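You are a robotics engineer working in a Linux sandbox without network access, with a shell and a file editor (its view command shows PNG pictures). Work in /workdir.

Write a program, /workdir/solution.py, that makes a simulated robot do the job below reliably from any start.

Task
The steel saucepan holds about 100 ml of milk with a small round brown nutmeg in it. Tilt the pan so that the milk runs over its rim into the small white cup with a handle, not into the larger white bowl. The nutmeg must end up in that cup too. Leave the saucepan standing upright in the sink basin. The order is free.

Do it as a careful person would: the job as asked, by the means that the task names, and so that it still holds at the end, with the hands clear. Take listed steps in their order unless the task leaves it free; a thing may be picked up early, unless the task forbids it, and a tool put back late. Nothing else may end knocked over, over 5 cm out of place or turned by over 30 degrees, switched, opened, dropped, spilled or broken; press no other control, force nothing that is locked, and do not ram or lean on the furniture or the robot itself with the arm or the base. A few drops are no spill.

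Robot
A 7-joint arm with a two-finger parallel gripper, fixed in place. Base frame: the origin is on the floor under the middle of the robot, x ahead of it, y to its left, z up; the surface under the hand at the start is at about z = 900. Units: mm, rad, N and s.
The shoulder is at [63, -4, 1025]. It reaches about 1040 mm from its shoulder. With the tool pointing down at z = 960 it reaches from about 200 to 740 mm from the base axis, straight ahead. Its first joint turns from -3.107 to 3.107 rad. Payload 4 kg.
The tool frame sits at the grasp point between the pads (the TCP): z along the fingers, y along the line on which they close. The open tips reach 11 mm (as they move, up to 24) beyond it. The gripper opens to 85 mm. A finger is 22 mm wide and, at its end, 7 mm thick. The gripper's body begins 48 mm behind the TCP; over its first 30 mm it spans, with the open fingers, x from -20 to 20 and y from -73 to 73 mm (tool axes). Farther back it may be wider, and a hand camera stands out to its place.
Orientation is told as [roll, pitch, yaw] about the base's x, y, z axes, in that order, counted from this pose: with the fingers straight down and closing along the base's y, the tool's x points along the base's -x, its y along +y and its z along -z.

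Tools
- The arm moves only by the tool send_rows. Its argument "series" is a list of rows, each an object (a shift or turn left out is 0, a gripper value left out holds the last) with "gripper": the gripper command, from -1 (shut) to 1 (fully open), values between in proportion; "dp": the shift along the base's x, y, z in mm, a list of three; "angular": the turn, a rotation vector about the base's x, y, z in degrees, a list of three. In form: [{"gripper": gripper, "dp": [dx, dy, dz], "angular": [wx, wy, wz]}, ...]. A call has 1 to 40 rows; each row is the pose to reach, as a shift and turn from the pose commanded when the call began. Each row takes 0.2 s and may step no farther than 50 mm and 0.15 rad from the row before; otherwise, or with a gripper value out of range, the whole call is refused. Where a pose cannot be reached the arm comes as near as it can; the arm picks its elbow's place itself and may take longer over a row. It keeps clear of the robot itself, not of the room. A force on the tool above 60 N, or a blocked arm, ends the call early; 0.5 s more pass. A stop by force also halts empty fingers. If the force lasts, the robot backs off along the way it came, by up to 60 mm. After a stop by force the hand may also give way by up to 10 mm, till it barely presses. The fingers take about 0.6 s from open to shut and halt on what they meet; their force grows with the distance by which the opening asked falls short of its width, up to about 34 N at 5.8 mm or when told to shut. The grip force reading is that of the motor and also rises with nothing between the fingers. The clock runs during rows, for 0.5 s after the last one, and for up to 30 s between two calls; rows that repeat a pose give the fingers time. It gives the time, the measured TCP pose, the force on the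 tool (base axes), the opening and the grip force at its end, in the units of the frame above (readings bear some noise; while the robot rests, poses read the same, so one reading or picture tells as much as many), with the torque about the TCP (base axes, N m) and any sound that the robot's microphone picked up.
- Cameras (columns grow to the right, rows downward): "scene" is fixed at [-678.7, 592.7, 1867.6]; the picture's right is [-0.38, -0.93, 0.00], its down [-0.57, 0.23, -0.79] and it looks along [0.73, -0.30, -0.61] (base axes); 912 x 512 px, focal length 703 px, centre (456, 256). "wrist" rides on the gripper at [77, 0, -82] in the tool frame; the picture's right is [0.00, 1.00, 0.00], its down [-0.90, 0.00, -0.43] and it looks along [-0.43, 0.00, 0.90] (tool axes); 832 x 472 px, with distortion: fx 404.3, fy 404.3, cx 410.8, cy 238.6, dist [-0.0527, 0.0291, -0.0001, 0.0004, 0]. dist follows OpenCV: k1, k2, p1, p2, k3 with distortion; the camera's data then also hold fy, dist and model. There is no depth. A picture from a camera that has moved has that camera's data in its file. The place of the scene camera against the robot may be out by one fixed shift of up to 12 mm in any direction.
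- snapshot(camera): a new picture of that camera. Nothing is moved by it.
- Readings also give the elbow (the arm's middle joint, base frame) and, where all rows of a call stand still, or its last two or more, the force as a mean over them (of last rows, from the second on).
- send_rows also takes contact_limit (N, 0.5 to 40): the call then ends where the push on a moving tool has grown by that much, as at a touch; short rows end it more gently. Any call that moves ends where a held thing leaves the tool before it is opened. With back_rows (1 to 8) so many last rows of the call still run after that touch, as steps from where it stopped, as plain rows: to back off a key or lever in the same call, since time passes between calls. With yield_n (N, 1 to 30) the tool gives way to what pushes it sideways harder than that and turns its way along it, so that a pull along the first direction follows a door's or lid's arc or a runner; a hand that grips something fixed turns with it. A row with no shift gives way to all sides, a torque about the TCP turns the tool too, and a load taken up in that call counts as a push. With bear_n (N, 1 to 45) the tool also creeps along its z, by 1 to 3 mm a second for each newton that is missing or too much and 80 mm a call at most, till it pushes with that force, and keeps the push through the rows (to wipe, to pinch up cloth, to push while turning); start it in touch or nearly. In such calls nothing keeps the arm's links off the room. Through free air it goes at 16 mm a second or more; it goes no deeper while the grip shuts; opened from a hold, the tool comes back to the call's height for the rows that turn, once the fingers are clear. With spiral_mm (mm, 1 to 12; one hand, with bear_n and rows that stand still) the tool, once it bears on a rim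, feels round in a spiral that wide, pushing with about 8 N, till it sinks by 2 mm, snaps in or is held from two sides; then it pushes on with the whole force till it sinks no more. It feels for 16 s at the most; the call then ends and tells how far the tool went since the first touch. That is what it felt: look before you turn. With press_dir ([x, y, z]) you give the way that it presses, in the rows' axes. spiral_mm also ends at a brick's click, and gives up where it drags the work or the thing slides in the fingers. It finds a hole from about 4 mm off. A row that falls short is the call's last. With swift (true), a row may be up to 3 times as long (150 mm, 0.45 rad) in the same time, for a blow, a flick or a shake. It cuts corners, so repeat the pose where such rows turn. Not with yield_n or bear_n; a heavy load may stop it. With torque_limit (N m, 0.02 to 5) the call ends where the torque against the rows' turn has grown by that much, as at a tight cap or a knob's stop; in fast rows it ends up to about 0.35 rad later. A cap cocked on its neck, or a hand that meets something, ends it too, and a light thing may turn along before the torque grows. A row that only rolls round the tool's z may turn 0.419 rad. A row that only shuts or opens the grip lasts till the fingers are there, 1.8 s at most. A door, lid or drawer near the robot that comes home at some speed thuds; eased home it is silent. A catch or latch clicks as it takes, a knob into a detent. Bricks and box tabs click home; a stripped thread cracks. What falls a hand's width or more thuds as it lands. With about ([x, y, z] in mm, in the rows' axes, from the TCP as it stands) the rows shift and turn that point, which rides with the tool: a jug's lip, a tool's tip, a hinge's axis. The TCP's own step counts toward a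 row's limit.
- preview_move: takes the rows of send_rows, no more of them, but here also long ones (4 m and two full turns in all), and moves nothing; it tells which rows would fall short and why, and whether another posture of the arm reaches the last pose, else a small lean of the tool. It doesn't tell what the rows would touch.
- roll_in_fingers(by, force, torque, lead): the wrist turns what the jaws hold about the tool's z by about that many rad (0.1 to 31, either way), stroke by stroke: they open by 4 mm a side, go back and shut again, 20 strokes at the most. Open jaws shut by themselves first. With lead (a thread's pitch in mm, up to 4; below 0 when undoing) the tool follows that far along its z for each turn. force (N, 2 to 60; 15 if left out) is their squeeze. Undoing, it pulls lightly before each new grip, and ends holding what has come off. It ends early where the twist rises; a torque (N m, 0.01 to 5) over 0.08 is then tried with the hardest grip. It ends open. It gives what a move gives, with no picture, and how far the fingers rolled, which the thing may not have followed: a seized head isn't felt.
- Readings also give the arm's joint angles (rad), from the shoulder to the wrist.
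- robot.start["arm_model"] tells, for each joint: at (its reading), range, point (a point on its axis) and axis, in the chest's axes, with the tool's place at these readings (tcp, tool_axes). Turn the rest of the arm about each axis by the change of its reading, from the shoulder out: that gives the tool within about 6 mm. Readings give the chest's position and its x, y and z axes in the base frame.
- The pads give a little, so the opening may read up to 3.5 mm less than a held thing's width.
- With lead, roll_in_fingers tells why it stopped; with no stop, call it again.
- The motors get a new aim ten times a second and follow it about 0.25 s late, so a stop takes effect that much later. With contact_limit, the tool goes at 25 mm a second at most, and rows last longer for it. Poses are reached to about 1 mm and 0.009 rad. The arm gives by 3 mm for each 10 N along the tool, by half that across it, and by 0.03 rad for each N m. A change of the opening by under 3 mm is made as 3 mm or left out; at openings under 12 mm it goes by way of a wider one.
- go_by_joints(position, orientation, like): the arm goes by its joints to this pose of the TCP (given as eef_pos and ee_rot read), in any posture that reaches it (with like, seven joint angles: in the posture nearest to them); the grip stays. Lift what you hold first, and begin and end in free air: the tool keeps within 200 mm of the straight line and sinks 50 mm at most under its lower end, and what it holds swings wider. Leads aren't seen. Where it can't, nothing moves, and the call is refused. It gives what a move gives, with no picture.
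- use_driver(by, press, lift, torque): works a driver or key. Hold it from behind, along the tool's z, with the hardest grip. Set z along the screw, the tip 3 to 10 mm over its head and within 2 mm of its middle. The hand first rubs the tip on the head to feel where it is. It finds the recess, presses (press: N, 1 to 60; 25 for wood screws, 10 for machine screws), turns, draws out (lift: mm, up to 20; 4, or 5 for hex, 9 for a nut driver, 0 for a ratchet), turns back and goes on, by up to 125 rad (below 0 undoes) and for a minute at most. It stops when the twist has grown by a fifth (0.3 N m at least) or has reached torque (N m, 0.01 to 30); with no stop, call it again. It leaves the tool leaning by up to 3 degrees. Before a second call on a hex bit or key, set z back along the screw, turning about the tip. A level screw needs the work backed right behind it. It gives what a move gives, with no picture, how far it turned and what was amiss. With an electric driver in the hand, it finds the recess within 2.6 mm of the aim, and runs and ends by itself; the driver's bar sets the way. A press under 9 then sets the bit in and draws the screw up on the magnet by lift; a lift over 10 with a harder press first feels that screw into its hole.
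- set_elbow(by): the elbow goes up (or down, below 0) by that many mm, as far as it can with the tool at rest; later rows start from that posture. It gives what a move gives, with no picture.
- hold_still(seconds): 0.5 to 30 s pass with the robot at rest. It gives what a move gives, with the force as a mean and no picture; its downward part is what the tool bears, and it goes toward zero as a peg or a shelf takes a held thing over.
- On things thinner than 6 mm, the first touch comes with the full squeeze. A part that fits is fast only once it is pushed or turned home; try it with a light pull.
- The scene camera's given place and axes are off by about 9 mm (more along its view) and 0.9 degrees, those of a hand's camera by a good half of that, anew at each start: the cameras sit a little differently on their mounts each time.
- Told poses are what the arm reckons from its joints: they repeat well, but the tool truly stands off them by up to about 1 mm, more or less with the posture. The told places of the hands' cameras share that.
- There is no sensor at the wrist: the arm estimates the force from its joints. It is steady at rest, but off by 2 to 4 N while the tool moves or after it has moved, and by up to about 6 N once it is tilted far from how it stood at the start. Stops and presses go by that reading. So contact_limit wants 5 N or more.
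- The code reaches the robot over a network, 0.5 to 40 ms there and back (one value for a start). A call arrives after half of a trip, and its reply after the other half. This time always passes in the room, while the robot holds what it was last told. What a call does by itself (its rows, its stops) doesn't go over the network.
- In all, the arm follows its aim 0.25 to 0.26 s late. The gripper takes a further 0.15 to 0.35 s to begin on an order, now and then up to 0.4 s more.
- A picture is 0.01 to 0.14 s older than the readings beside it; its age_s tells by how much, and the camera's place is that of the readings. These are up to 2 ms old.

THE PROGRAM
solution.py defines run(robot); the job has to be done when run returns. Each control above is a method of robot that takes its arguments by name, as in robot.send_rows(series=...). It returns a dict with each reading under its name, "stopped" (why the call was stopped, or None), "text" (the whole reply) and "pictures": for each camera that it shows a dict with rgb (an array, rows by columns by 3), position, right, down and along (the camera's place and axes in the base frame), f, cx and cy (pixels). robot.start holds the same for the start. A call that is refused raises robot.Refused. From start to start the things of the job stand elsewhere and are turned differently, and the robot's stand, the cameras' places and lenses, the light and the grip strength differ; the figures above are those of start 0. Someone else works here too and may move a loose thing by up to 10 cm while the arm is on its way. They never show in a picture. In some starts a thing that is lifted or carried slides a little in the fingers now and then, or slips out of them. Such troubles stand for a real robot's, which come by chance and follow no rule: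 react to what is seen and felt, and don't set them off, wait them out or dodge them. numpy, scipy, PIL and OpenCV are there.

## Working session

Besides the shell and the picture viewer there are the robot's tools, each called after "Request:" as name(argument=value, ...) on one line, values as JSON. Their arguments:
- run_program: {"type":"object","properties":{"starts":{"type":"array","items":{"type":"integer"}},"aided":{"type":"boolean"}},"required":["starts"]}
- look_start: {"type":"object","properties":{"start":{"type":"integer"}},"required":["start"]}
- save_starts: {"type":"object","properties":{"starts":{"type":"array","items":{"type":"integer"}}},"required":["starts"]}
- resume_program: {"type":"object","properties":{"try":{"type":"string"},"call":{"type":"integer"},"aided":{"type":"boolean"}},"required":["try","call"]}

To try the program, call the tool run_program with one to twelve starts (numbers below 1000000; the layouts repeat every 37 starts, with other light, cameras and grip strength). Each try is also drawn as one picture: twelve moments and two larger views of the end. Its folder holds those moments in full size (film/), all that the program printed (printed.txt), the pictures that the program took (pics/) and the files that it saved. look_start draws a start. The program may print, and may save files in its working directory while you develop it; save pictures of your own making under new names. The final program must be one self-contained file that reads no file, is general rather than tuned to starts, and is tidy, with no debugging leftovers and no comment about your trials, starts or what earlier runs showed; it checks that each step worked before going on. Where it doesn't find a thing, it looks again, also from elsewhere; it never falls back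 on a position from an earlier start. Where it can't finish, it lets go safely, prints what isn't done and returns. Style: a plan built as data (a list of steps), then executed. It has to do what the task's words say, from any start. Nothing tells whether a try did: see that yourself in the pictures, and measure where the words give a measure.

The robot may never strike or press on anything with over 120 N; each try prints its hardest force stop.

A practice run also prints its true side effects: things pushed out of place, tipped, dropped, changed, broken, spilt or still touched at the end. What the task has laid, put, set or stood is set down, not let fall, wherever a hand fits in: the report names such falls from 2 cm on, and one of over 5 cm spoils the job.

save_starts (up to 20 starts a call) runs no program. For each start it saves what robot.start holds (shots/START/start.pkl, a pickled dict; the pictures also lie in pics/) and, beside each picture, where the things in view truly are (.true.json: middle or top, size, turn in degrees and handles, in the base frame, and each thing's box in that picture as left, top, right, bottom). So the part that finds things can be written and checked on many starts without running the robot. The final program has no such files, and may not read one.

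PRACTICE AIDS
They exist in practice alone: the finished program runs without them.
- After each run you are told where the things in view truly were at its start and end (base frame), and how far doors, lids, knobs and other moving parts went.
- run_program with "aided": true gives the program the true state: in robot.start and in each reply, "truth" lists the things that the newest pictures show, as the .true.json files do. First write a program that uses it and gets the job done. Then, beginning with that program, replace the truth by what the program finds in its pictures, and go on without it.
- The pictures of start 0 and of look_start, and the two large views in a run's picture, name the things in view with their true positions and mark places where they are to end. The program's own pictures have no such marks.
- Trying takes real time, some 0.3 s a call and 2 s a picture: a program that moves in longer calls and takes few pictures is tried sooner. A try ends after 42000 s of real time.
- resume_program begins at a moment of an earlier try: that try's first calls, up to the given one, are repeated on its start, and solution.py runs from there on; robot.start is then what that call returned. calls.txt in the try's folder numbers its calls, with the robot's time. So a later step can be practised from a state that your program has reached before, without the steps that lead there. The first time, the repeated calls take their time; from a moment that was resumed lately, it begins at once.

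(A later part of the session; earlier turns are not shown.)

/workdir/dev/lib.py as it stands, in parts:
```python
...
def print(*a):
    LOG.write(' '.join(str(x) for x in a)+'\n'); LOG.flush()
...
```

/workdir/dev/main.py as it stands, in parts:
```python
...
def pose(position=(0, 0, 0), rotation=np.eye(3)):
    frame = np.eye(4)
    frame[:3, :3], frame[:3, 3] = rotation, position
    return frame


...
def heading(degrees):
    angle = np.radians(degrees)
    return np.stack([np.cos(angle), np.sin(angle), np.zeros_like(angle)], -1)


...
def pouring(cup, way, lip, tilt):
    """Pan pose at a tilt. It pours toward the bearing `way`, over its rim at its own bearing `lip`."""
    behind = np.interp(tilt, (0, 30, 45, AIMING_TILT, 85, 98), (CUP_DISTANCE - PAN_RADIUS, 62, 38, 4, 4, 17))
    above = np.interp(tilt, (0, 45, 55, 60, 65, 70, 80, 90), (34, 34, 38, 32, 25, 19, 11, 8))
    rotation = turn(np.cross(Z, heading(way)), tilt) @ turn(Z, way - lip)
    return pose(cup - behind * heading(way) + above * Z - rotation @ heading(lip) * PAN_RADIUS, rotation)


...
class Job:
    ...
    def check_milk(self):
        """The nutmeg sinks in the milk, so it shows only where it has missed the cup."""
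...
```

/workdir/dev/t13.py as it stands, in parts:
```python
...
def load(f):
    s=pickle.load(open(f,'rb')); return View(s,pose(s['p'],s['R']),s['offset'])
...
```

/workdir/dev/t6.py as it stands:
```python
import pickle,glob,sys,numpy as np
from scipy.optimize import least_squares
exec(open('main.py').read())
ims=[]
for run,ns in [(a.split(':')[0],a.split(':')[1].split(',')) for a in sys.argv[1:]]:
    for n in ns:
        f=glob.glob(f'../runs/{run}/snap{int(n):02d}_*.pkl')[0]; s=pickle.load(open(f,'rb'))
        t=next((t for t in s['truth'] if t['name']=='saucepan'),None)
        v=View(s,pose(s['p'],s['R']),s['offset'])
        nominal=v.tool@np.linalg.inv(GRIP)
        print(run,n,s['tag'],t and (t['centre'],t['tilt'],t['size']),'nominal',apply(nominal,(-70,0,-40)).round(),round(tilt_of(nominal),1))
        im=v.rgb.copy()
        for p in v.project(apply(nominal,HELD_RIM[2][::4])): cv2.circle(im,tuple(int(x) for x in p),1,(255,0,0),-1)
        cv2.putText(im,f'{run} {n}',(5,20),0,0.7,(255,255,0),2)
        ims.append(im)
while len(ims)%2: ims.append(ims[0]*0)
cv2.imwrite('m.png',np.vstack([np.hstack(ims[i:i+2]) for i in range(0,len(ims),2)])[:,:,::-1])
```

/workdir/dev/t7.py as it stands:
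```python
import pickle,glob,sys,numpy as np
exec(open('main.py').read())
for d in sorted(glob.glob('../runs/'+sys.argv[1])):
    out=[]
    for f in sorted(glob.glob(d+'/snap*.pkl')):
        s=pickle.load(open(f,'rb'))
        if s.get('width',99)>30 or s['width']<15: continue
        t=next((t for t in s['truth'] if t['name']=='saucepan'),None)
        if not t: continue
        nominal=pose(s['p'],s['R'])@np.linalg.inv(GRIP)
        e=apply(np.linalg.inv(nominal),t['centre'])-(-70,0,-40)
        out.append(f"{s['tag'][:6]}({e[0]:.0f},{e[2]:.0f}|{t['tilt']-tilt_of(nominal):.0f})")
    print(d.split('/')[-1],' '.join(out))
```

Request:
run_program(starts=[2,6,19], aided=true)

```text
start 2: the program ran to its end; ended at 175 s after 110 calls; force stops 0; side effects: none; picture: runs/016_start2/film.png
truly, at the start (base frame, mm): saucepan middle [350.0, 180.0, 940.0], turned 180.0 degrees; cup middle [316.0, 36.0, 935.0], turned 145.0 degrees; sink bowl inside top [490.0, 540.0, 732.0], turned -90.0 degrees; nutmeg middle [422.0, 180.0, 913.0], turned -90.0 degrees; pink cloth middle [252.0, 579.0, 908.0], its own corners [[222.0, 760.0, 903.0], [225.0, 402.0, 903.0], [225.0, 401.0, 909.0], [224.0, 754.0, 909.0]], 60% lying open
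truly, at the end (base frame, mm): saucepan middle [469.0, 536.0, 772.0], turned -109.0 degrees; cup middle [316.0, 36.0, 935.0], turned 145.0 degrees; sink bowl inside top [490.0, 540.0, 732.0], turned -90.0 degrees; soap dispenser pump middle [590.0, 40.0, 1058.0], slid to -0.0 (shut 0.0, open 13.0); bowl middle [550.0, -221.0, 949.0], turned -90.0 degrees; soap dispenser middle [590.0, 30.0, 968.0], turned -90.0 degrees; cutlery drawer middle [423.0, -34.0, 767.0], slid to 0.0 (shut 0.0, open 343.0); glass middle [535.0, -320.0, 964.0], turned -90.0 degrees; lid middle [650.0, 140.0, 984.0], turned -90.0 degrees; hob power key middle [180.0, -414.0, 906.0], slid to -0.0 (shut 0.0, open 2.0)
truly, parts that move: soap dispenser pump slides from 0 (shut) to 13 (open) mm: -0 at the start, -0 to -0 on the way, -0 at the end; cutlery drawer slides from 0 (shut) to 343 (open) mm: 0 at the start, 0 to 0 on the way, 0 at the end; tap spout turns from 0 (shut) to 60 (open) degrees: 0 at the start, 0 to 0 on the way, 0 at the end; tap lever turns from 0 (shut) to 40 (open) degrees: 0 at the start, 0 to 0 on the way, 0 at the end; hob power key slides from 0 (shut) to 2 (open) mm: -0 at the start, -0 to -0 on the way, -0 at the end; hob minus key slides from 0 (shut) to 2 (open) mm: -0 at the start, -0 to -0 on the way, -0 at the end; second drawer slides from 0 (shut) to 343 (open) mm: 0 at the start, 0 to 0 on the way, 0 at the end; left sink door turns from 0 (shut) to 100 (open) degrees: 0 at the start, 0 to 0 on the way, 0 at the end
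Done: the milk and the nutmeg are poured, and the pan stands in the sink.

start 6: the program ran to its end; ended at 238 s after 161 calls; force stops 0; side effects: none; picture: runs/016_start6/film.png
truly, at the start (base frame, mm): saucepan middle [400.0, 180.0, 940.0], turned 180.0 degrees; cup middle [547.0, 50.0, 935.0], turned -2.0 degrees; sink bowl inside top [540.0, 540.0, 732.0], turned -90.0 degrees; nutmeg middle [472.0, 180.0, 913.0], turned -90.0 degrees; pink cloth middle [302.0, 579.0, 908.0], its own corners [[272.0, 760.0, 903.0], [275.0, 402.0, 903.0], [275.0, 401.0, 909.0], [274.0, 754.0, 909.0]], 60% lying open
truly, at the end (base frame, mm): saucepan middle [520.0, 533.0, 772.0], turned -110.0 degrees; cup middle [547.0, 50.0, 935.0], turned -2.0 degrees; soap dispenser pump middle [640.0, 40.0, 1058.0], slid to -0.0 (shut 0.0, open 13.0); soap dispenser middle [640.0, 30.0, 968.0], turned -90.0 degrees; bowl middle [600.0, -221.0, 949.0], turned -90.0 degrees; lid middle [700.0, 140.0, 984.0], turned -90.0 degrees; honey jar middle [700.0, 140.0, 944.0], turned -90.0 degrees; glass middle [585.0, -320.0, 964.0], turned -90.0 degrees; draining tray middle [660.0, -305.0, 917.0], turned -90.0 degrees; glass middle [715.0, -320.0, 964.0], turned -90.0 degrees; glass middle [585.0, -405.0, 964.0], turned -90.0 degrees; sponge middle [700.0, 250.0, 916.0]
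truly, parts that move: soap dispenser pump slides from 0 (shut) to 13 (open) mm: -0 at the start, -0 to -0 on the way, -0 at the end; tap spout turns from 0 (shut) to 60 (open) degrees: 0 at the start, 0 to 0 on the way, 0 at the end; tap lever turns from 0 (shut) to 40 (open) degrees: 0 at the start, 0 to 0 on the way, 0 at the end
Could not check the place of the cup: the pan slipped out of the fingers.
Done: the milk and the nutmeg are poured, and the pan stands in the sink.

start 19: the program ran to its end; ended at 170 s after 106 calls; force stops 0; side effects: none; picture: runs/016_start19/film.png
truly, at the start (base frame, mm): saucepan middle [300.0, 180.0, 940.0], turned 180.0 degrees; cup middle [435.0, -61.0, 935.0], turned -171.0 degrees; sink bowl inside top [440.0, 540.0, 732.0], turned -90.0 degrees; nutmeg middle [372.0, 180.0, 913.0], turned -90.0 degrees; soap dispenser pump middle [540.0, 40.0, 1058.0], slid to -0.0 (shut 0.0, open 13.0); bowl middle [500.0, -221.0, 949.0], turned -90.0 degrees; soap dispenser middle [540.0, 30.0, 968.0], turned -90.0 degrees; glass middle [485.0, -320.0, 964.0], turned -90.0 degrees; lid middle [600.0, 140.0, 984.0], turned -90.0 degrees; draining tray middle [560.0, -305.0, 917.0], turned -90.0 degrees; glass middle [485.0, -405.0, 964.0], turned -90.0 degrees; honey jar middle [600.0, 140.0, 944.0], turned -90.0 degrees
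truly, at the end (base frame, mm): saucepan middle [417.0, 537.0, 772.0], turned -110.0 degrees; cup middle [435.0, -61.0, 935.0], turned -171.0 degrees; sink bowl inside top [440.0, 540.0, 732.0], turned -90.0 degrees; bowl middle [500.0, -221.0, 949.0], turned -90.0 degrees; soap dispenser pump middle [540.0, 40.0, 1058.0], slid to -0.0 (shut 0.0, open 13.0); glass middle [485.0, -320.0, 964.0], turned -90.0 degrees; soap dispenser middle [540.0, 30.0, 968.0], turned -90.0 degrees; draining tray middle [560.0, -305.0, 917.0], turned -90.0 degrees; glass middle [615.0, -320.0, 964.0], turned -90.0 degrees; glass middle [485.0, -405.0, 964.0], turned -90.0 degrees; glass middle [615.0, -405.0, 964.0], turned -90.0 degrees; lid middle [600.0, 140.0, 984.0], turned -90.0 degrees; honey jar middle [600.0, 140.0, 944.0], turned -90.0 degrees
truly, parts that move: soap dispenser pump slides from 0 (shut) to 13 (open) mm: -0 at the start, -0 to -0 on the way, -0 at the end; tap spout turns from 0 (shut) to 60 (open) degrees: 0 at the start, 0 to 0 on the way, 0 at the end; tap lever turns from 0 (shut) to 40 (open) degrees: 0 at the start, 0 to 0 on the way, 0 at the end
Done: the milk and the nutmeg are poured, and the pan stands in the sink.
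```

```bash
cd /workdir/dev; cat > t12.py <<'E'
import pickle,glob,sys,numpy as np,cv2
fs=sorted(f for a in sys.argv[1:] for f in glob.glob(f'../runs/{a}/snap*check_milk.pkl'))
ims=[]
for f in fs:
    s=pickle.load(open(f,'rb'))
    im=s['rgb'].copy()
    cv2.putText(im,f.split('/')[2],(5,30),0,1,(255,255,0),2)
    ims.append(cv2.resize(im,None,fx=0.6,fy=0.6,interpolation=cv2.INTER_AREA))
    print(f,[t['centre'] for t in s['truth'] if t['name']=='nutmeg'])
while len(ims)%3: ims.append(ims[0]*0)
cv2.imwrite('m.png',np.vstack([np.hstack(ims[i:i+3]) for i in range(0,len(ims),3)])[:,:,::-1])
E
python t12.py '016*'; grep -E "TROUBLE|MOVED|SLIDE|left the" ../runs/016_start6/log.txt | cut -c1-250 | head -20; python - <<'E'
import pickle,glob
for d in sorted(glob.glob('/workdir/runs/016*')):
    print(d)
    for f in sorted(glob.glob(d+'/snap*pour*.pkl')):
        s=pickle.load(open(f,'rb'))
        print(f[-22:],[(t['centre'],t['tilt']) for t in s['truth'] if t['name'] in('nutmeg','saucepan')])
E
```

```text
../runs/016_start19/snap43_check_milk.pkl [[450.0, -70.0, 911.0]]
../runs/016_start19/snap44_check_milk.pkl [[450.0, -70.0, 911.0]]
../runs/016_start19/snap45_check_milk.pkl [[450.0, -70.0, 911.0]]
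../runs/016_start2/snap44_check_milk.pkl [[332.0, 21.0, 911.0]]
../runs/016_start2/snap45_check_milk.pkl [[332.0, 21.0, 911.0]]
../runs/016_start2/snap46_check_milk.pkl [[332.0, 21.0, 911.0]]
../runs/016_start6/snap65_check_milk.pkl [[531.0, 35.0, 916.0]]
../runs/016_start6/snap66_check_milk.pkl [[531.0, 35.0, 916.0]]
../runs/016_start6/snap67_check_milk.pkl [[531.0, 35.0, 916.0]]
SLIDE lift_pan [-0.8, -0.2, -1.1, 0.1, -0.6, 0.2] 0.64
SLIDE lift_pan [-0.4, -0.1, -0.1, 0.4, -0.8, 0.3] 0.67
  st 86.9 rows14 [408.6, 160.5, 1003.5] [-0.014, 0.361, -2.475] F [-1.0, 1.7, 1.2] w 0.0 q [-0.195, 0.03, -0.525, 2.051, -0.175, 0.735, 0.452] el [67.8, -8.1, 1444.9] stopped in row 9: the held thing left the tool; the commanded pose is now the measu
TROUBLE check_cup the pan slipped out of the fingers
MOVED find_pan 96.2 saucepan [405.0, 180.0, 983.0] -179.0 [414.0, 189.0, 940.0] -154.0
SLIDE lift_pan [-0.1, -0.2, 0.6, 0.8, -0.7, 0.5] 0.58
SLIDE lift_pan [0.1, -0.3, 1.6, 1.9, -0.3, 0.4] 0.58
SLIDE check_cup [2.5, -0.2, -1.1, 6.0, -0.2, 0.3] 0.63
SLIDE aim_pan [1.9, 0.5, -1.3, 6.1, -0.3, 0.1] 0.65
SLIDE aim_pan [2.0, 0.2, -1.3, 6.6, -0.4, 0.1] 0.65
SLIDE aim_pan [2.5, 0.2, -0.2, 7.4, 0.2, 0.3] 0.66
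SLIDE pour_milk [2.8, -0.2, -1.4, 6.1, 0.0, -0.2] 0.71
SLIDE pour_nutmeg [2.5, -0.3, -2.1, 5.6, 0.3, -0.5] 0.74
SLIDE pour_nutmeg [2.5, -0.2, -1.7, 5.9, 0.3, -0.4] 0.74
SLIDE pour_nutmeg [2.7, -0.0, -1.5, 5.7, 0.3, -0.4] 0.76
SLIDE pour_nutmeg [3.0, 0.1, -1.2, 6.2, 0.4, -0.6] 0.75
SLIDE pour_nutmeg [2.3, -0.5, -4.0, 4.4, 0.1, -0.1] 0.75
SLIDE pour_nutmeg [2.5, -0.5, -3.6, 4.5, 0.3, -0.0] 0.75
SLIDE pour_nutmeg [3.0, -0.5, -3.3, 4.6, 0.3, -0.2] 0.74
SLIDE pour_nutmeg [5.1, -0.2, -7.7, 3.9, 0.5, 0.6] 0.66
/workdir/runs/016_start19
9/snap31_pour_milk.pkl [([411.0, -16.0, 1111.0], 91), ([439.0, 13.0, 997.0], 17)]
snap32_pour_nutmeg.pkl [([409.0, -7.0, 1116.0], 95), ([437.0, 30.0, 1004.0], 19)]
snap33_pour_nutmeg.pkl [([409.0, -5.0, 1122.0], 99), ([436.0, 40.0, 1013.0], 23)]
snap34_pour_nutmeg.pkl [([410.0, -16.0, 1123.0], 103), ([438.0, 36.0, 1017.0], 26)]
snap35_pour_nutmeg.pkl [([411.0, -24.0, 1123.0], 107), ([438.0, 28.0, 1018.0], 30)]
snap36_pour_nutmeg.pkl [([411.0, -35.0, 1122.0], 112), ([441.0, -24.0, 999.0], 35)]
snap37_pour_nutmeg.pkl [([413.0, -44.0, 1121.0], 115), ([450.0, -70.0, 911.0], 103)]
snap38_pour_nutmeg.pkl [([413.0, -53.0, 1120.0], 119), ([450.0, -70.0, 911.0], 103)]
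snap39_pour_nutmeg.pkl [([397.0, 145.0, 962.0], 2), ([450.0, -70.0, 911.0], 103)]
/workdir/runs/016_start2
2/snap31_pour_milk.pkl [([327.0, 81.0, 1117.0], 91), ([342.0, 101.0, 994.0], 117)]
snap32_pour_nutmeg.pkl [([329.0, 83.0, 1123.0], 95), ([346.0, 111.0, 1001.0], 121)]
snap33_pour_nutmeg.pkl [([331.0, 90.0, 1128.0], 99), ([350.0, 126.0, 1010.0], 125)]
snap34_pour_nutmeg.pkl [([328.0, 80.0, 1130.0], 103), ([351.0, 124.0, 1014.0], 128)]
snap35_pour_nutmeg.pkl [([324.0, 70.0, 1131.0], 107), ([333.0, 21.0, 911.0], 101)]
snap36_pour_nutmeg.pkl [([321.0, 61.0, 1130.0], 111), ([332.0, 21.0, 911.0], 107)]
snap37_pour_nutmeg.pkl [([318.0, 54.0, 1129.0], 115), ([332.0, 21.0, 911.0], 107)]
snap38_pour_nutmeg.pkl [([315.0, 45.0, 1128.0], 119), ([332.0, 21.0, 911.0], 107)]
snap39_pour_nutmeg.pkl [([311.0, 37.0, 1125.0], 122), ([332.0, 21.0, 911.0], 107)]
snap40_pour_nutmeg.pkl [([384.0, 236.0, 964.0], 1), ([332.0, 21.0, 911.0], 107)]
/workdir/runs/016_start6
6/snap53_pour_milk.pkl [([462.0, 73.0, 1084.0], 91), ([513.0, 120.0, 996.0], 5)]
snap54_pour_nutmeg.pkl [([460.0, 79.0, 1091.0], 95), ([510.0, 132.0, 1006.0], 10)]
snap55_pour_nutmeg.pkl [([458.0, 84.0, 1096.0], 99), ([505.0, 144.0, 1014.0], 14)]
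snap56_pour_nutmeg.pkl [([460.0, 78.0, 1099.0], 103), ([506.0, 142.0, 1019.0], 18)]
snap57_pour_nutmeg.pkl [([463.0, 70.0, 1099.0], 107), ([531.0, 35.0, 916.0], 61)]
snap58_pour_nutmeg.pkl [([464.0, 63.0, 1099.0], 111), ([531.0, 35.0, 916.0], 61)]
snap59_pour_nutmeg.pkl [([467.0, 55.0, 1098.0], 115), ([531.0, 35.0, 916.0], 61)]
snap60_pour_nutmeg.pkl [([469.0, 47.0, 1097.0], 119), ([531.0, 35.0, 916.0], 61)]
snap61_pour_nutmeg.pkl [([420.0, 202.0, 966.0], 3), ([531.0, 35.0, 916.0], 61)]
```

View /workdir/dev/m.png

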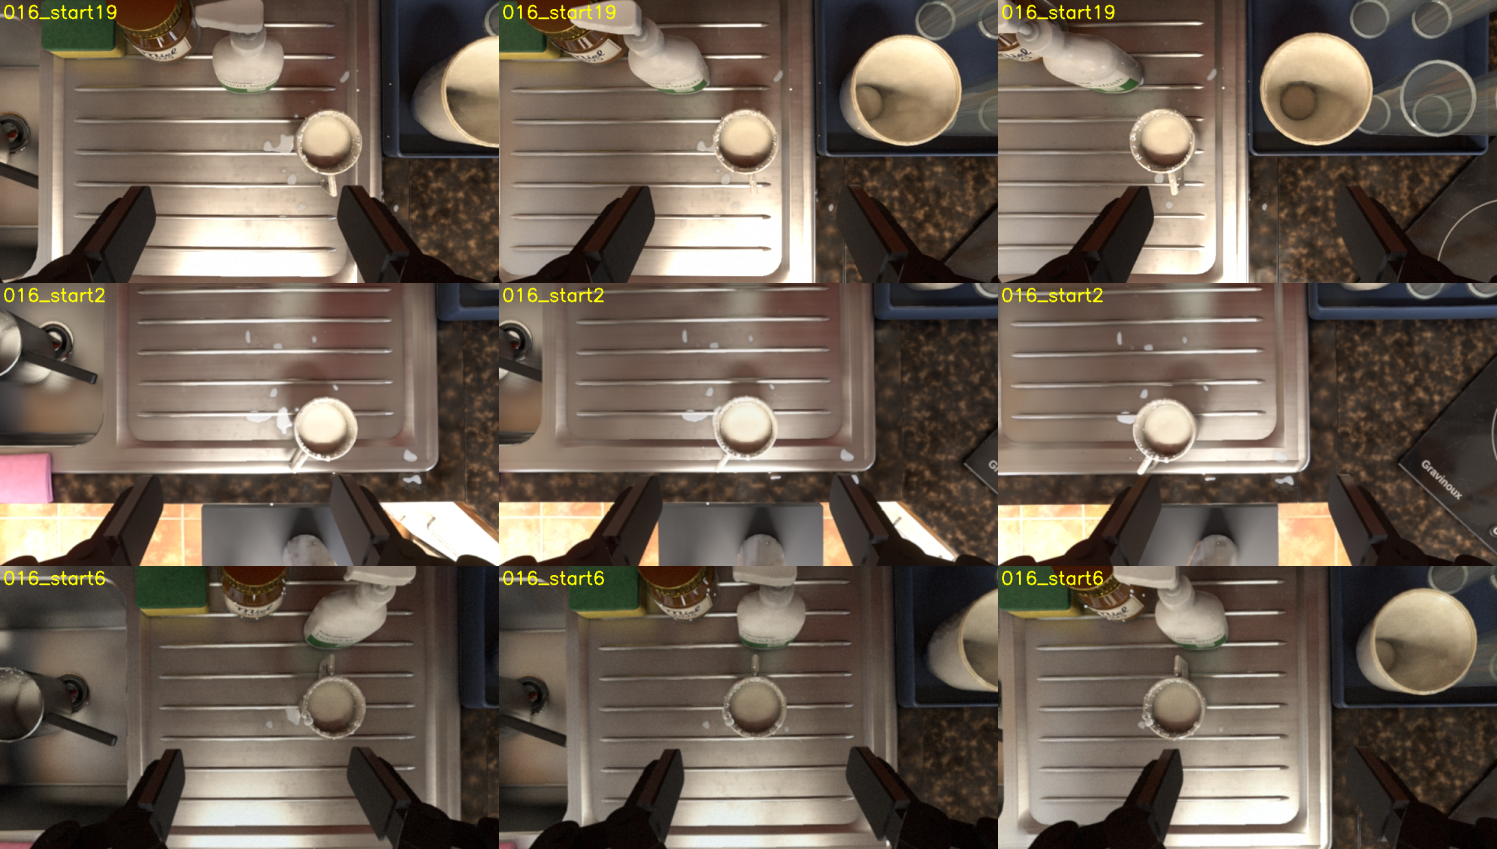

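```bash
cd /workdir/dev
sed -i 's/62, 38, 4, 4, 17))/62, 38, 4, 4, 21))/' main.py
cat > miss.py <<'E'

# practice only: make the nutmeg miss
_pouring = pouring
def pouring(cup, way, lip, tilt):
    return pose(heading(way - 90) * np.interp(tilt, (92, 99), (0, 42))) @ _pouring(cup, way, lip, tilt)
E
cat main.py miss.py hook.py > ../solution.py
```

```text
(no output)
```

Request:
run_program(starts=[5,16,27], aided=true)

```text
start 5: the program ran to its end; ended at 121 s after 82 calls; force stops 0; side effects: spilled 11 ml or g; saucepan is still touched; something was spilt; picture: runs/017_start5/film.png
truly, at the start (base frame, mm): saucepan middle [350.0, 180.0, 940.0], turned -180.0 degrees; cup middle [370.0, 51.0, 935.0], turned -178.0 degrees; sink bowl inside top [490.0, 540.0, 732.0], turned -90.0 degrees; nutmeg middle [421.0, 180.0, 913.0], turned -90.0 degrees; soap dispenser pump middle [590.0, 40.0, 1058.0], slid to -0.0 (shut 0.0, open 13.0); lid middle [650.0, 140.0, 984.0], turned -90.0 degrees; soap dispenser middle [590.0, 30.0, 968.0], turned -90.0 degrees; honey jar middle [650.0, 140.0, 944.0], turned -90.0 degrees; sponge middle [650.0, 250.0, 916.0]
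truly, at the end (base frame, mm): saucepan middle [378.0, 178.0, 940.0], turned 178.0 degrees; cup middle [370.0, 51.0, 935.0], turned -178.0 degrees; sink bowl inside top [490.0, 540.0, 732.0], turned -90.0 degrees; soap dispenser middle [590.0, 30.0, 968.0], turned -90.0 degrees; soap dispenser pump middle [590.0, 40.0, 1058.0], slid to -0.0 (shut 0.0, open 13.0); lid middle [650.0, 140.0, 984.0], turned -90.0 degrees; honey jar middle [650.0, 140.0, 944.0], turned -90.0 degrees; sponge middle [650.0, 250.0, 916.0]; pink cloth middle [252.0, 579.0, 908.0], its own corners [[222.0, 760.0, 903.0], [225.0, 402.0, 903.0], [225.0, 401.0, 909.0], [224.0, 754.0, 909.0]], 60% lying open
truly, parts that move: soap dispenser pump slides from 0 (shut) to 13 (open) mm: -0 at the start, -0 to -0 on the way, -0 at the end; tap spout turns from 0 (shut) to 60 (open) degrees: 0 at the start, 0 to 0 on the way, 0 at the end; tap lever turns from 0 (shut) to 40 (open) degrees: 0 at the start, 0 to 0 on the way, 0 at the end; hob power key slides from 0 (shut) to 2 (open) mm: -0 at the start, -0 to -0 on the way, -0 at the end; hob minus key slides from 0 (shut) to 2 (open) mm: -0 at the start, -0 to -0 on the way, -0 at the end
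Could not bring the lip over the cup: the rim of the held pan is not seen.
Could not let go: the pan did not come to rest.
Could not let go: the pan did not come to rest.
Could not let go: the pan did not come to rest.
Not done: bring the lip over the cup, pour the milk, pour the nutmeg, stand the pan in the sink, see the pan upright and empty, see the milk in the cup

start 16: the program ran to its end; ended at 171 s after 106 calls; force stops 0; side effects: none; picture: runs/017_start16/film.png
truly, at the start (base frame, mm): saucepan middle [300.0, 180.0, 940.0], turned -180.0 degrees; cup middle [416.0, -70.0, 935.0], turned -162.0 degrees; sink bowl inside top [440.0, 540.0, 732.0], turned -90.0 degrees; nutmeg middle [371.0, 180.0, 913.0], turned -90.0 degrees; pink cloth middle [202.0, 579.0, 908.0], its own corners [[172.0, 760.0, 903.0], [175.0, 402.0, 903.0], [175.0, 401.0, 909.0], [174.0, 754.0, 909.0]], 60% lying open
truly, at the end (base frame, mm): saucepan middle [422.0, 535.0, 772.0], turned -110.0 degrees; cup middle [416.0, -70.0, 935.0], turned -162.0 degrees; sink bowl inside top [440.0, 540.0, 732.0], turned -90.0 degrees; nutmeg middle [353.0, -61.0, 909.0], turned -101.0 degrees; bowl middle [500.0, -221.0, 949.0], turned -90.0 degrees; soap dispenser pump middle [540.0, 40.0, 1058.0], slid to -0.0 (shut 0.0, open 13.0); glass middle [485.0, -320.0, 964.0], turned -90.0 degrees; soap dispenser middle [540.0, 30.0, 968.0], turned -90.0 degrees; draining tray middle [560.0, -305.0, 917.0], turned -90.0 degrees; glass middle [485.0, -405.0, 964.0], turned -90.0 degrees; glass middle [615.0, -320.0, 964.0], turned -90.0 degrees; glass middle [615.0, -405.0, 964.0], turned -90.0 degrees; lid middle [600.0, 140.0, 984.0], turned -90.0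 degrees; honey jar middle [600.0, 140.0, 944.0], turned -90.0 degrees
truly, parts that move: soap dispenser pump slides from 0 (shut) to 13 (open) mm: -0 at the start, -0 to -0 on the way, -0 at the end; tap spout turns from 0 (shut) to 60 (open) degrees: 0 at the start, 0 to 0 on the way, 0 at the end; tap lever turns from 0 (shut) to 40 (open) degrees: 0 at the start, 0 to 0 on the way, 0 at the end
Done: the milk and the nutmeg are poured, and the pan stands in the sink.

start 27: the program ran to its end; ended at 370 s after 272 calls; force stops 0; side effects: none; picture: runs/017_start27/film.png
truly, at the start (base frame, mm): saucepan middle [300.0, 130.0, 940.0], turned -180.0 degrees; cup middle [342.0, -125.0, 935.0], turned 175.0 degrees; sink bowl inside top [440.0, 490.0, 732.0], turned -90.0 degrees; nutmeg middle [371.0, 130.0, 913.0], turned -90.0 degrees; soap dispenser pump middle [540.0, -10.0, 1058.0], slid to -0.0 (shut 0.0, open 13.0); lid middle [600.0, 90.0, 984.0], turned -90.0 degrees; soap dispenser middle [540.0, -20.0, 968.0], turned -90.0 degrees; honey jar middle [600.0, 90.0, 944.0], turned -90.0 degrees; sponge middle [600.0, 200.0, 916.0]; tap spout middle [597.0, 490.0, 1174.0], turned to 0.0 degrees (shut 0.0, open 60.0)
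truly, at the end (base frame, mm): cup middle [342.0, -125.0, 935.0], turned 175.0 degrees; bowl middle [500.0, -271.0, 949.0], turned -90.0 degrees; glass middle [485.0, -370.0, 964.0], turned -90.0 degrees; soap dispenser pump middle [540.0, -10.0, 1058.0], slid to -0.0 (shut 0.0, open 13.0); glass middle [485.0, -455.0, 964.0], turned -90.0 degrees; soap dispenser middle [540.0, -20.0, 968.0], turned -90.0 degrees; draining tray middle [560.0, -355.0, 917.0], turned -90.0 degrees; glass middle [615.0, -370.0, 964.0], turned -90.0 degrees; cutlery drawer middle [373.0, -84.0, 767.0], slid to 0.0 (shut 0.0, open 343.0); lid middle [600.0, 90.0, 984.0], turned -90.0 degrees
truly, parts that move: soap dispenser pump slides from 0 (shut) to 13 (open) mm: -0 at the start, -0 to -0 on the way, -0 at the end; tap spout turns from 0 (shut) to 60 (open) degrees: 0 at the start, 0 to 0 on the way, 0 at the end; cutlery drawer slides from 0 (shut) to 343 (open) mm: 0 at the start, 0 to 0 on the way, 0 at the end; tap lever turns from 0 (shut) to 40 (open) degrees: 0 at the start, 0 to 0 on the way, 0 at the end; hob power key slides from 0 (shut) to 2 (open) mm: -0 at the start, -0 to -0 on the way, -0 at the end; hob minus key slides from 0 (shut) to 2 (open) mm: -0 at the start, -0 to -0 on the way, -0 at the end; second drawer slides from 0 (shut) to 343 (open) mm: 0 at the start, 0 to 0 on the way, 0 at the end; left sink door turns from 0 (shut) to 100 (open) degrees: 0 at the start, 0 to 0 on the way, 0 at the end
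Could not lift the pan: the pan has slid far in the fingers.
Could not check the place of the cup: the pan slipped out of the fingers.
Could not lift the pan: the pan slipped out of the fingers.
Done: the milk and the nutmeg are poured, and the pan stands in the sink.
```

```bash
cd /workdir/dev; python t7.py '017*' | cut -c1-900; grep -n -A60 "STEP grip_pan" ../runs/017_start5/log.txt | sed 's/ q \[.*el \[[^]]*\]//' | cut -c1-230
```

```text
017_start16 grip_p(0,0|-0) lift_p(-0,1|0) lift_p(0,-0|-0) check_(0,-0|-1) aim_pa(0,-0|-0) aim_pa(1,0|-0) aim_pa(0,-0|0) pour_m(0,-0|0) pour_n(-0,-0|0) pour_n(0,1|-1) pour_n(-0,1|-1) pour_n(0,0|0) pour_n(0,0|-1) pour_n(-0,0|-1) pour_n(-0,-0|-1) pour_n(1,1|0) stand_(1,1|0) stand_(0,0|0)
017_start27 pour_n(-0,-0|-0) pour_n(0,0|-0) pour_n(-0,0|0) pour_n(4,-3|-1) stand_(4,-3|0) stand_(4,-3|-3) grip_p(0,-1|-0) lift_p(2,-19|1) grip_p(0,-1|-0) lift_p(-0,-1|-0) lift_p(1,-1|0) grip_p(0,-1|-0) lift_p(0,-1|1) grip_p(-0,0|-0) lift_p(0,1|-0) lift_p(-0,1|0) check_(0,0|-0) aim_pa(-0,0|0) aim_pa(-0,1|-0) aim_pa(-0,-0|-1) pour_m(-1,-0|0) pour_n(-1,0|-0) pour_n(-0,0|-0) pour_n(-0,-0|0) pour_n(-0,0|-0)
017_start5 grip_p(-1,-0|-0) lift_p(0,-1|0) lift_p(-1,-1|-0) check_(0,-0|0) aim_pa(-0,-2|0) aim_pa(14,-39|16) aim_pa(13,-38|16)
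78:STEP grip_pan 78.6 cpu 0.44 offset [3.8, -1.4, -1.9] cuperr [-0.3, -3.2]
79-  st 80.6 rows6 [340.4, 178.1, 980.8] [0.002, 0.339, -3.142] F [-1.1, 0.0, -4.9] w 21.7 
80- look 25 None
81-SLIDE lift_pan [-0.0, 0.2, 0.4, -0.1, 0.2, -0.1] 0.72
82-  st 82.4 rows4 [340.8, 177.3, 1002.7] [0.003, 0.351, -3.131] F [-1.6, -0.2, -5.2] w 21.7 
83- look 26 None
84-SLIDE lift_pan [-0.3, 0.3, -0.5, -0.4, 0.1, -0.3] 0.7
85-STEP lift_pan 82.4 cpu 0.91 offset [3.8, -1.4, -1.9] cuperr [-0.3, -3.2]
86-ROUTE via [424.0, 225.0, 1022.0] 10 to [423.0, 191.0, 1022.0] 20 [108.0, 212.0, 130.0, 15.0, 127.0] 0.37
87-  st 85.8 rows8 [345.4, 162.6, 1003.4] [-0.002, 0.34, -2.791] F [-0.4, 0.0, -6.0] w 21.7 
88- look 27 None
89-SLIDE check_cup [-0.3, -0.0, 2.9, 2.0, 0.5, 0.1] 0.64
90-LOC check_cup cup [383.5, 52.1, 971.0] [0.68] ok
91-STEP check_cup 85.8 cpu 1.06 offset [3.8, -1.4, -1.9] cuperr [-1.2, -1.3]
92-POUR [-101.0, -30.0] [34.0, 121.0, 33.0, 119.0, 93.0] 0.6
93-ROUTE via [418.0, 194.0, 1013.0] -25 to [412.0, 196.0, 1005.0] -71 [95.0, 121.0, 130.0, 26.0, 105.0] 0.05
94-  st 92.0 rows21 [384.9, 274.5, 982.8] [0.009, 0.382, 1.913] F [-0.9, -0.1, -5.3] w 21.7 
95- look 28 None
96-SLIDE aim_pan [2.4, 0.0, -1.1, 3.5, -0.9, 1.6] 0.63
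97-  st 96.7 rows18 [370.5, 208.0, 1094.7] [-0.363, -0.297, 1.843] F [-2.2, 0.7, -6.1] w 22.0 
98- look 29 None
99-SLIDE aim_pan None None
100- look 30 None
101-SLIDE aim_pan None None
102-TROUBLE aim_pan the rim of the held pan is not seen
103-  st 101.0 rows14 [383.4, 276.9, 988.5] [-0.026, 0.41, 1.871] F [0.1, 0.3, 2.6] w 22.0 
104-ROUTE via [458.0, 227.0, 1014.0] -35 to [424.0, 178.0, 1022.0] 0 [108.0, 118.0, 159.0, 13.0, 110.0] 0.66
105-  st 105.7 rows17 [339.3, 177.8, 1002.1] [-0.014, 0.412, 3.106] F [-1.4, 1.0, -4.1] w 22.0 
106-  st 107.1 rows4 [338.4, 178.7, 989.1] [-0.012, 0.426, 3.113] F [-5.3, -2.2, 14.1] w 22.0 
107-  st 108.3 rows24 [338.5, 178.9, 988.6] [-0.016, 0.413, 3.11] F [-1.8, -0.5, 1.0] w 22.0 stopped in row 4: the force on the tool changed by as much as was asked; the commanded pose now lies on the row's line, as far along as t
108-  st 109.7 rows23 [338.4, 178.8, 988.6] [-0.017, 0.413, 3.11] F [-0.1, 0.0, 0.0] w 22.0 stopped in row 4: the force on the tool changed by as much as was asked; the commanded pose now lies on the row's line, as far along as th
109-  st 111.0 rows23 [338.5, 178.7, 988.7] [-0.017, 0.41, 3.112] F [-0.5, 0.2, 0.2] w 22.0 stopped in row 4: the force on the tool changed by as much as was asked; the commanded pose now lies on the row's line, as far along as th
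110-  st 112.1 rows3 [337.6, 178.9, 988.4] [-0.016, 0.417, 3.112] F [-5.5, -1.1, 13.9] w 22.0 
111-  st 113.3 rows23 [337.5, 178.6, 988.7] [-0.019, 0.41, 3.112] F [-2.4, 0.3, 2.5] w 22.0 stopped in row 3: the force on the tool changed by as much as was asked; the commanded pose now lies on the row's line, as far along as th
112-  st 114.5 rows23 [337.9, 178.4, 988.9] [-0.017, 0.407, 3.112] F [-0.9, -0.2, 0.9] w 22.0 stopped in row 3: the force on the tool changed by as much as was asked; the commanded pose now lies on the row's line, as far along as 
113-  st 115.8 rows23 [338.1, 178.0, 988.8] [-0.017, 0.407, 3.112] F [-0.9, -0.3, 1.4] w 22.0 stopped in row 4: the force on the tool changed by as much as was asked; the commanded pose now lies on the row's line, as far along as 
114-  st 116.9 rows3 [338.6, 178.8, 988.6] [-0.022, 0.414, 3.107] F [-7.0, -2.4, 14.9] w 22.0 
115-  st 118.2 rows23 [338.4, 178.6, 988.8] [-0.022, 0.414, 3.105] F [-2.2, -1.1, 4.1] w 22.0 stopped in row 3: the force on the tool changed by as much as was asked; the commanded pose now lies on the row's line, as far along as 
116-  st 119.5 rows23 [339.1, 178.7, 988.9] [-0.021, 0.412, 3.105] F [-1.1, -0.8, 2.1] w 22.0 stopped in row 4: the force on the tool changed by as much as was asked; the commanded pose now lies on the row's line, as far along as 
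117-  st 120.8 rows23 [338.9, 178.6, 988.9] [-0.021, 0.412, 3.105] F [-1.3, -1.0, 1.4] w 22.0 stopped in row 4: the force on the tool changed by as much as was asked; the commanded pose now lies on the row's line, as far along as 
```

View /workdir/runs/017_start5/film.png

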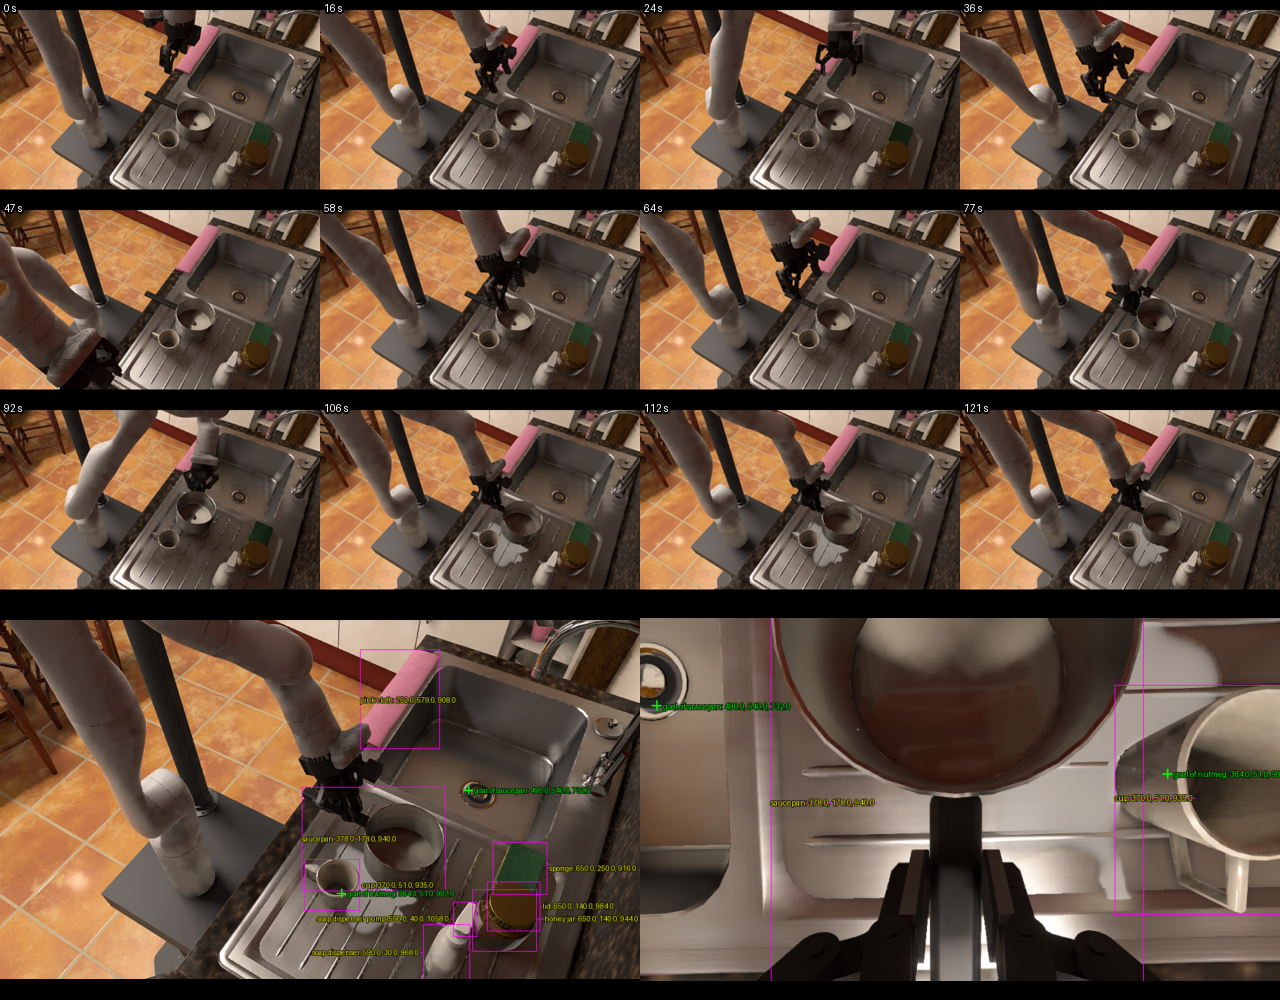

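```bash
cd /workdir/dev
python - <<'E'
import pickle,glob,numpy as np
exec(open('main.py').read())
for n in (28,29,30):
    s=pickle.load(open(glob.glob(f'../runs/017_start5/snap{n}_*')[0],'rb'))
    print([t for t in s['truth'] if t['name'] in ('saucepan','cup')])
E
for d in ../runs/0{09,10,11,12,13,15,16,17}*; do [ -f $d/log.txt ] && awk -v d=$(basename $d) '/STEP grip_pan/{g=$3} /left the tool/{print d, "SLIPOUT t-grip", $2-g, $3, $4,$5,$6}' $d/log.txt; done; grep -l "slid far" ../runs/*/printed.txt; python t6.py 017_start5:28,29 017_start27:25,25
```

```text
[{'name': 'saucepan', 'centre': [389.0, 261.0, 960.0], 'size': [280.0, 140.0, 80.0], 'yaw': 109.0, 'tilt': 2, 'foot_top_z': [915.0, 1005.0]}, {'name': 'cup', 'centre': [370.0, 51.0, 935.0], 'size': [100.0, 68.0, 71.0], 'yaw': -178.0, 'tilt': 0, 'foot_top_z': [900.0, 971.0]}]
[{'name': 'saucepan', 'centre': [389.0, 226.0, 1034.0], 'size': [280.0, 140.0, 80.0], 'yaw': 125.0, 'tilt': 58, 'foot_top_z': [880.0, 1188.0]}, {'name': 'cup', 'centre': [370.0, 51.0, 935.0], 'size': [100.0, 68.0, 71.0], 'yaw': -178.0, 'tilt': 0, 'foot_top_z': [900.0, 971.0]}]
[{'name': 'saucepan', 'centre': [388.0, 226.0, 1035.0], 'size': [280.0, 140.0, 80.0], 'yaw': 126.0, 'tilt': 58, 'foot_top_z': [881.0, 1188.0]}, {'name': 'cup', 'centre': [370.0, 51.0, 935.0], 'size': [100.0, 68.0, 71.0], 'yaw': -178.0, 'tilt': 0, 'foot_top_z': [900.0, 971.0]}]
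010_start29 SLIPOUT t-grip 3.7 rows4 [291.1, 131.7, 1002.5]
016_start6 SLIPOUT t-grip 7.8 rows14 [408.6, 160.5, 1003.5]
017_start27 SLIPOUT t-grip 6.7 rows11 [319.7, 48.8, 1002.6]
017_start27 SLIPOUT t-grip 3.8 rows4 [312.6, 95.8, 1004.6]
../runs/017_start27/printed.txt
017_start5 28 aim_pan ([389.0, 261.0, 960.0], 2, [280.0, 140.0, 80.0]) nominal [390. 261. 962.] 1.9
017_start5 29 aim_pan ([389.0, 226.0, 1034.0], 58, [280.0, 140.0, 80.0]) nominal [ 379.  212. 1071.] 42.3
017_start27 25 lift_pan ([308.0, 129.0, 941.0], 1, [280.0, 140.0, 80.0]) nominal [306. 128. 960.] 0.5
017_start27 25 lift_pan ([308.0, 129.0, 941.0], 1, [280.0, 140.0, 80.0]) nominal [306. 128. 960.] 0.5
```

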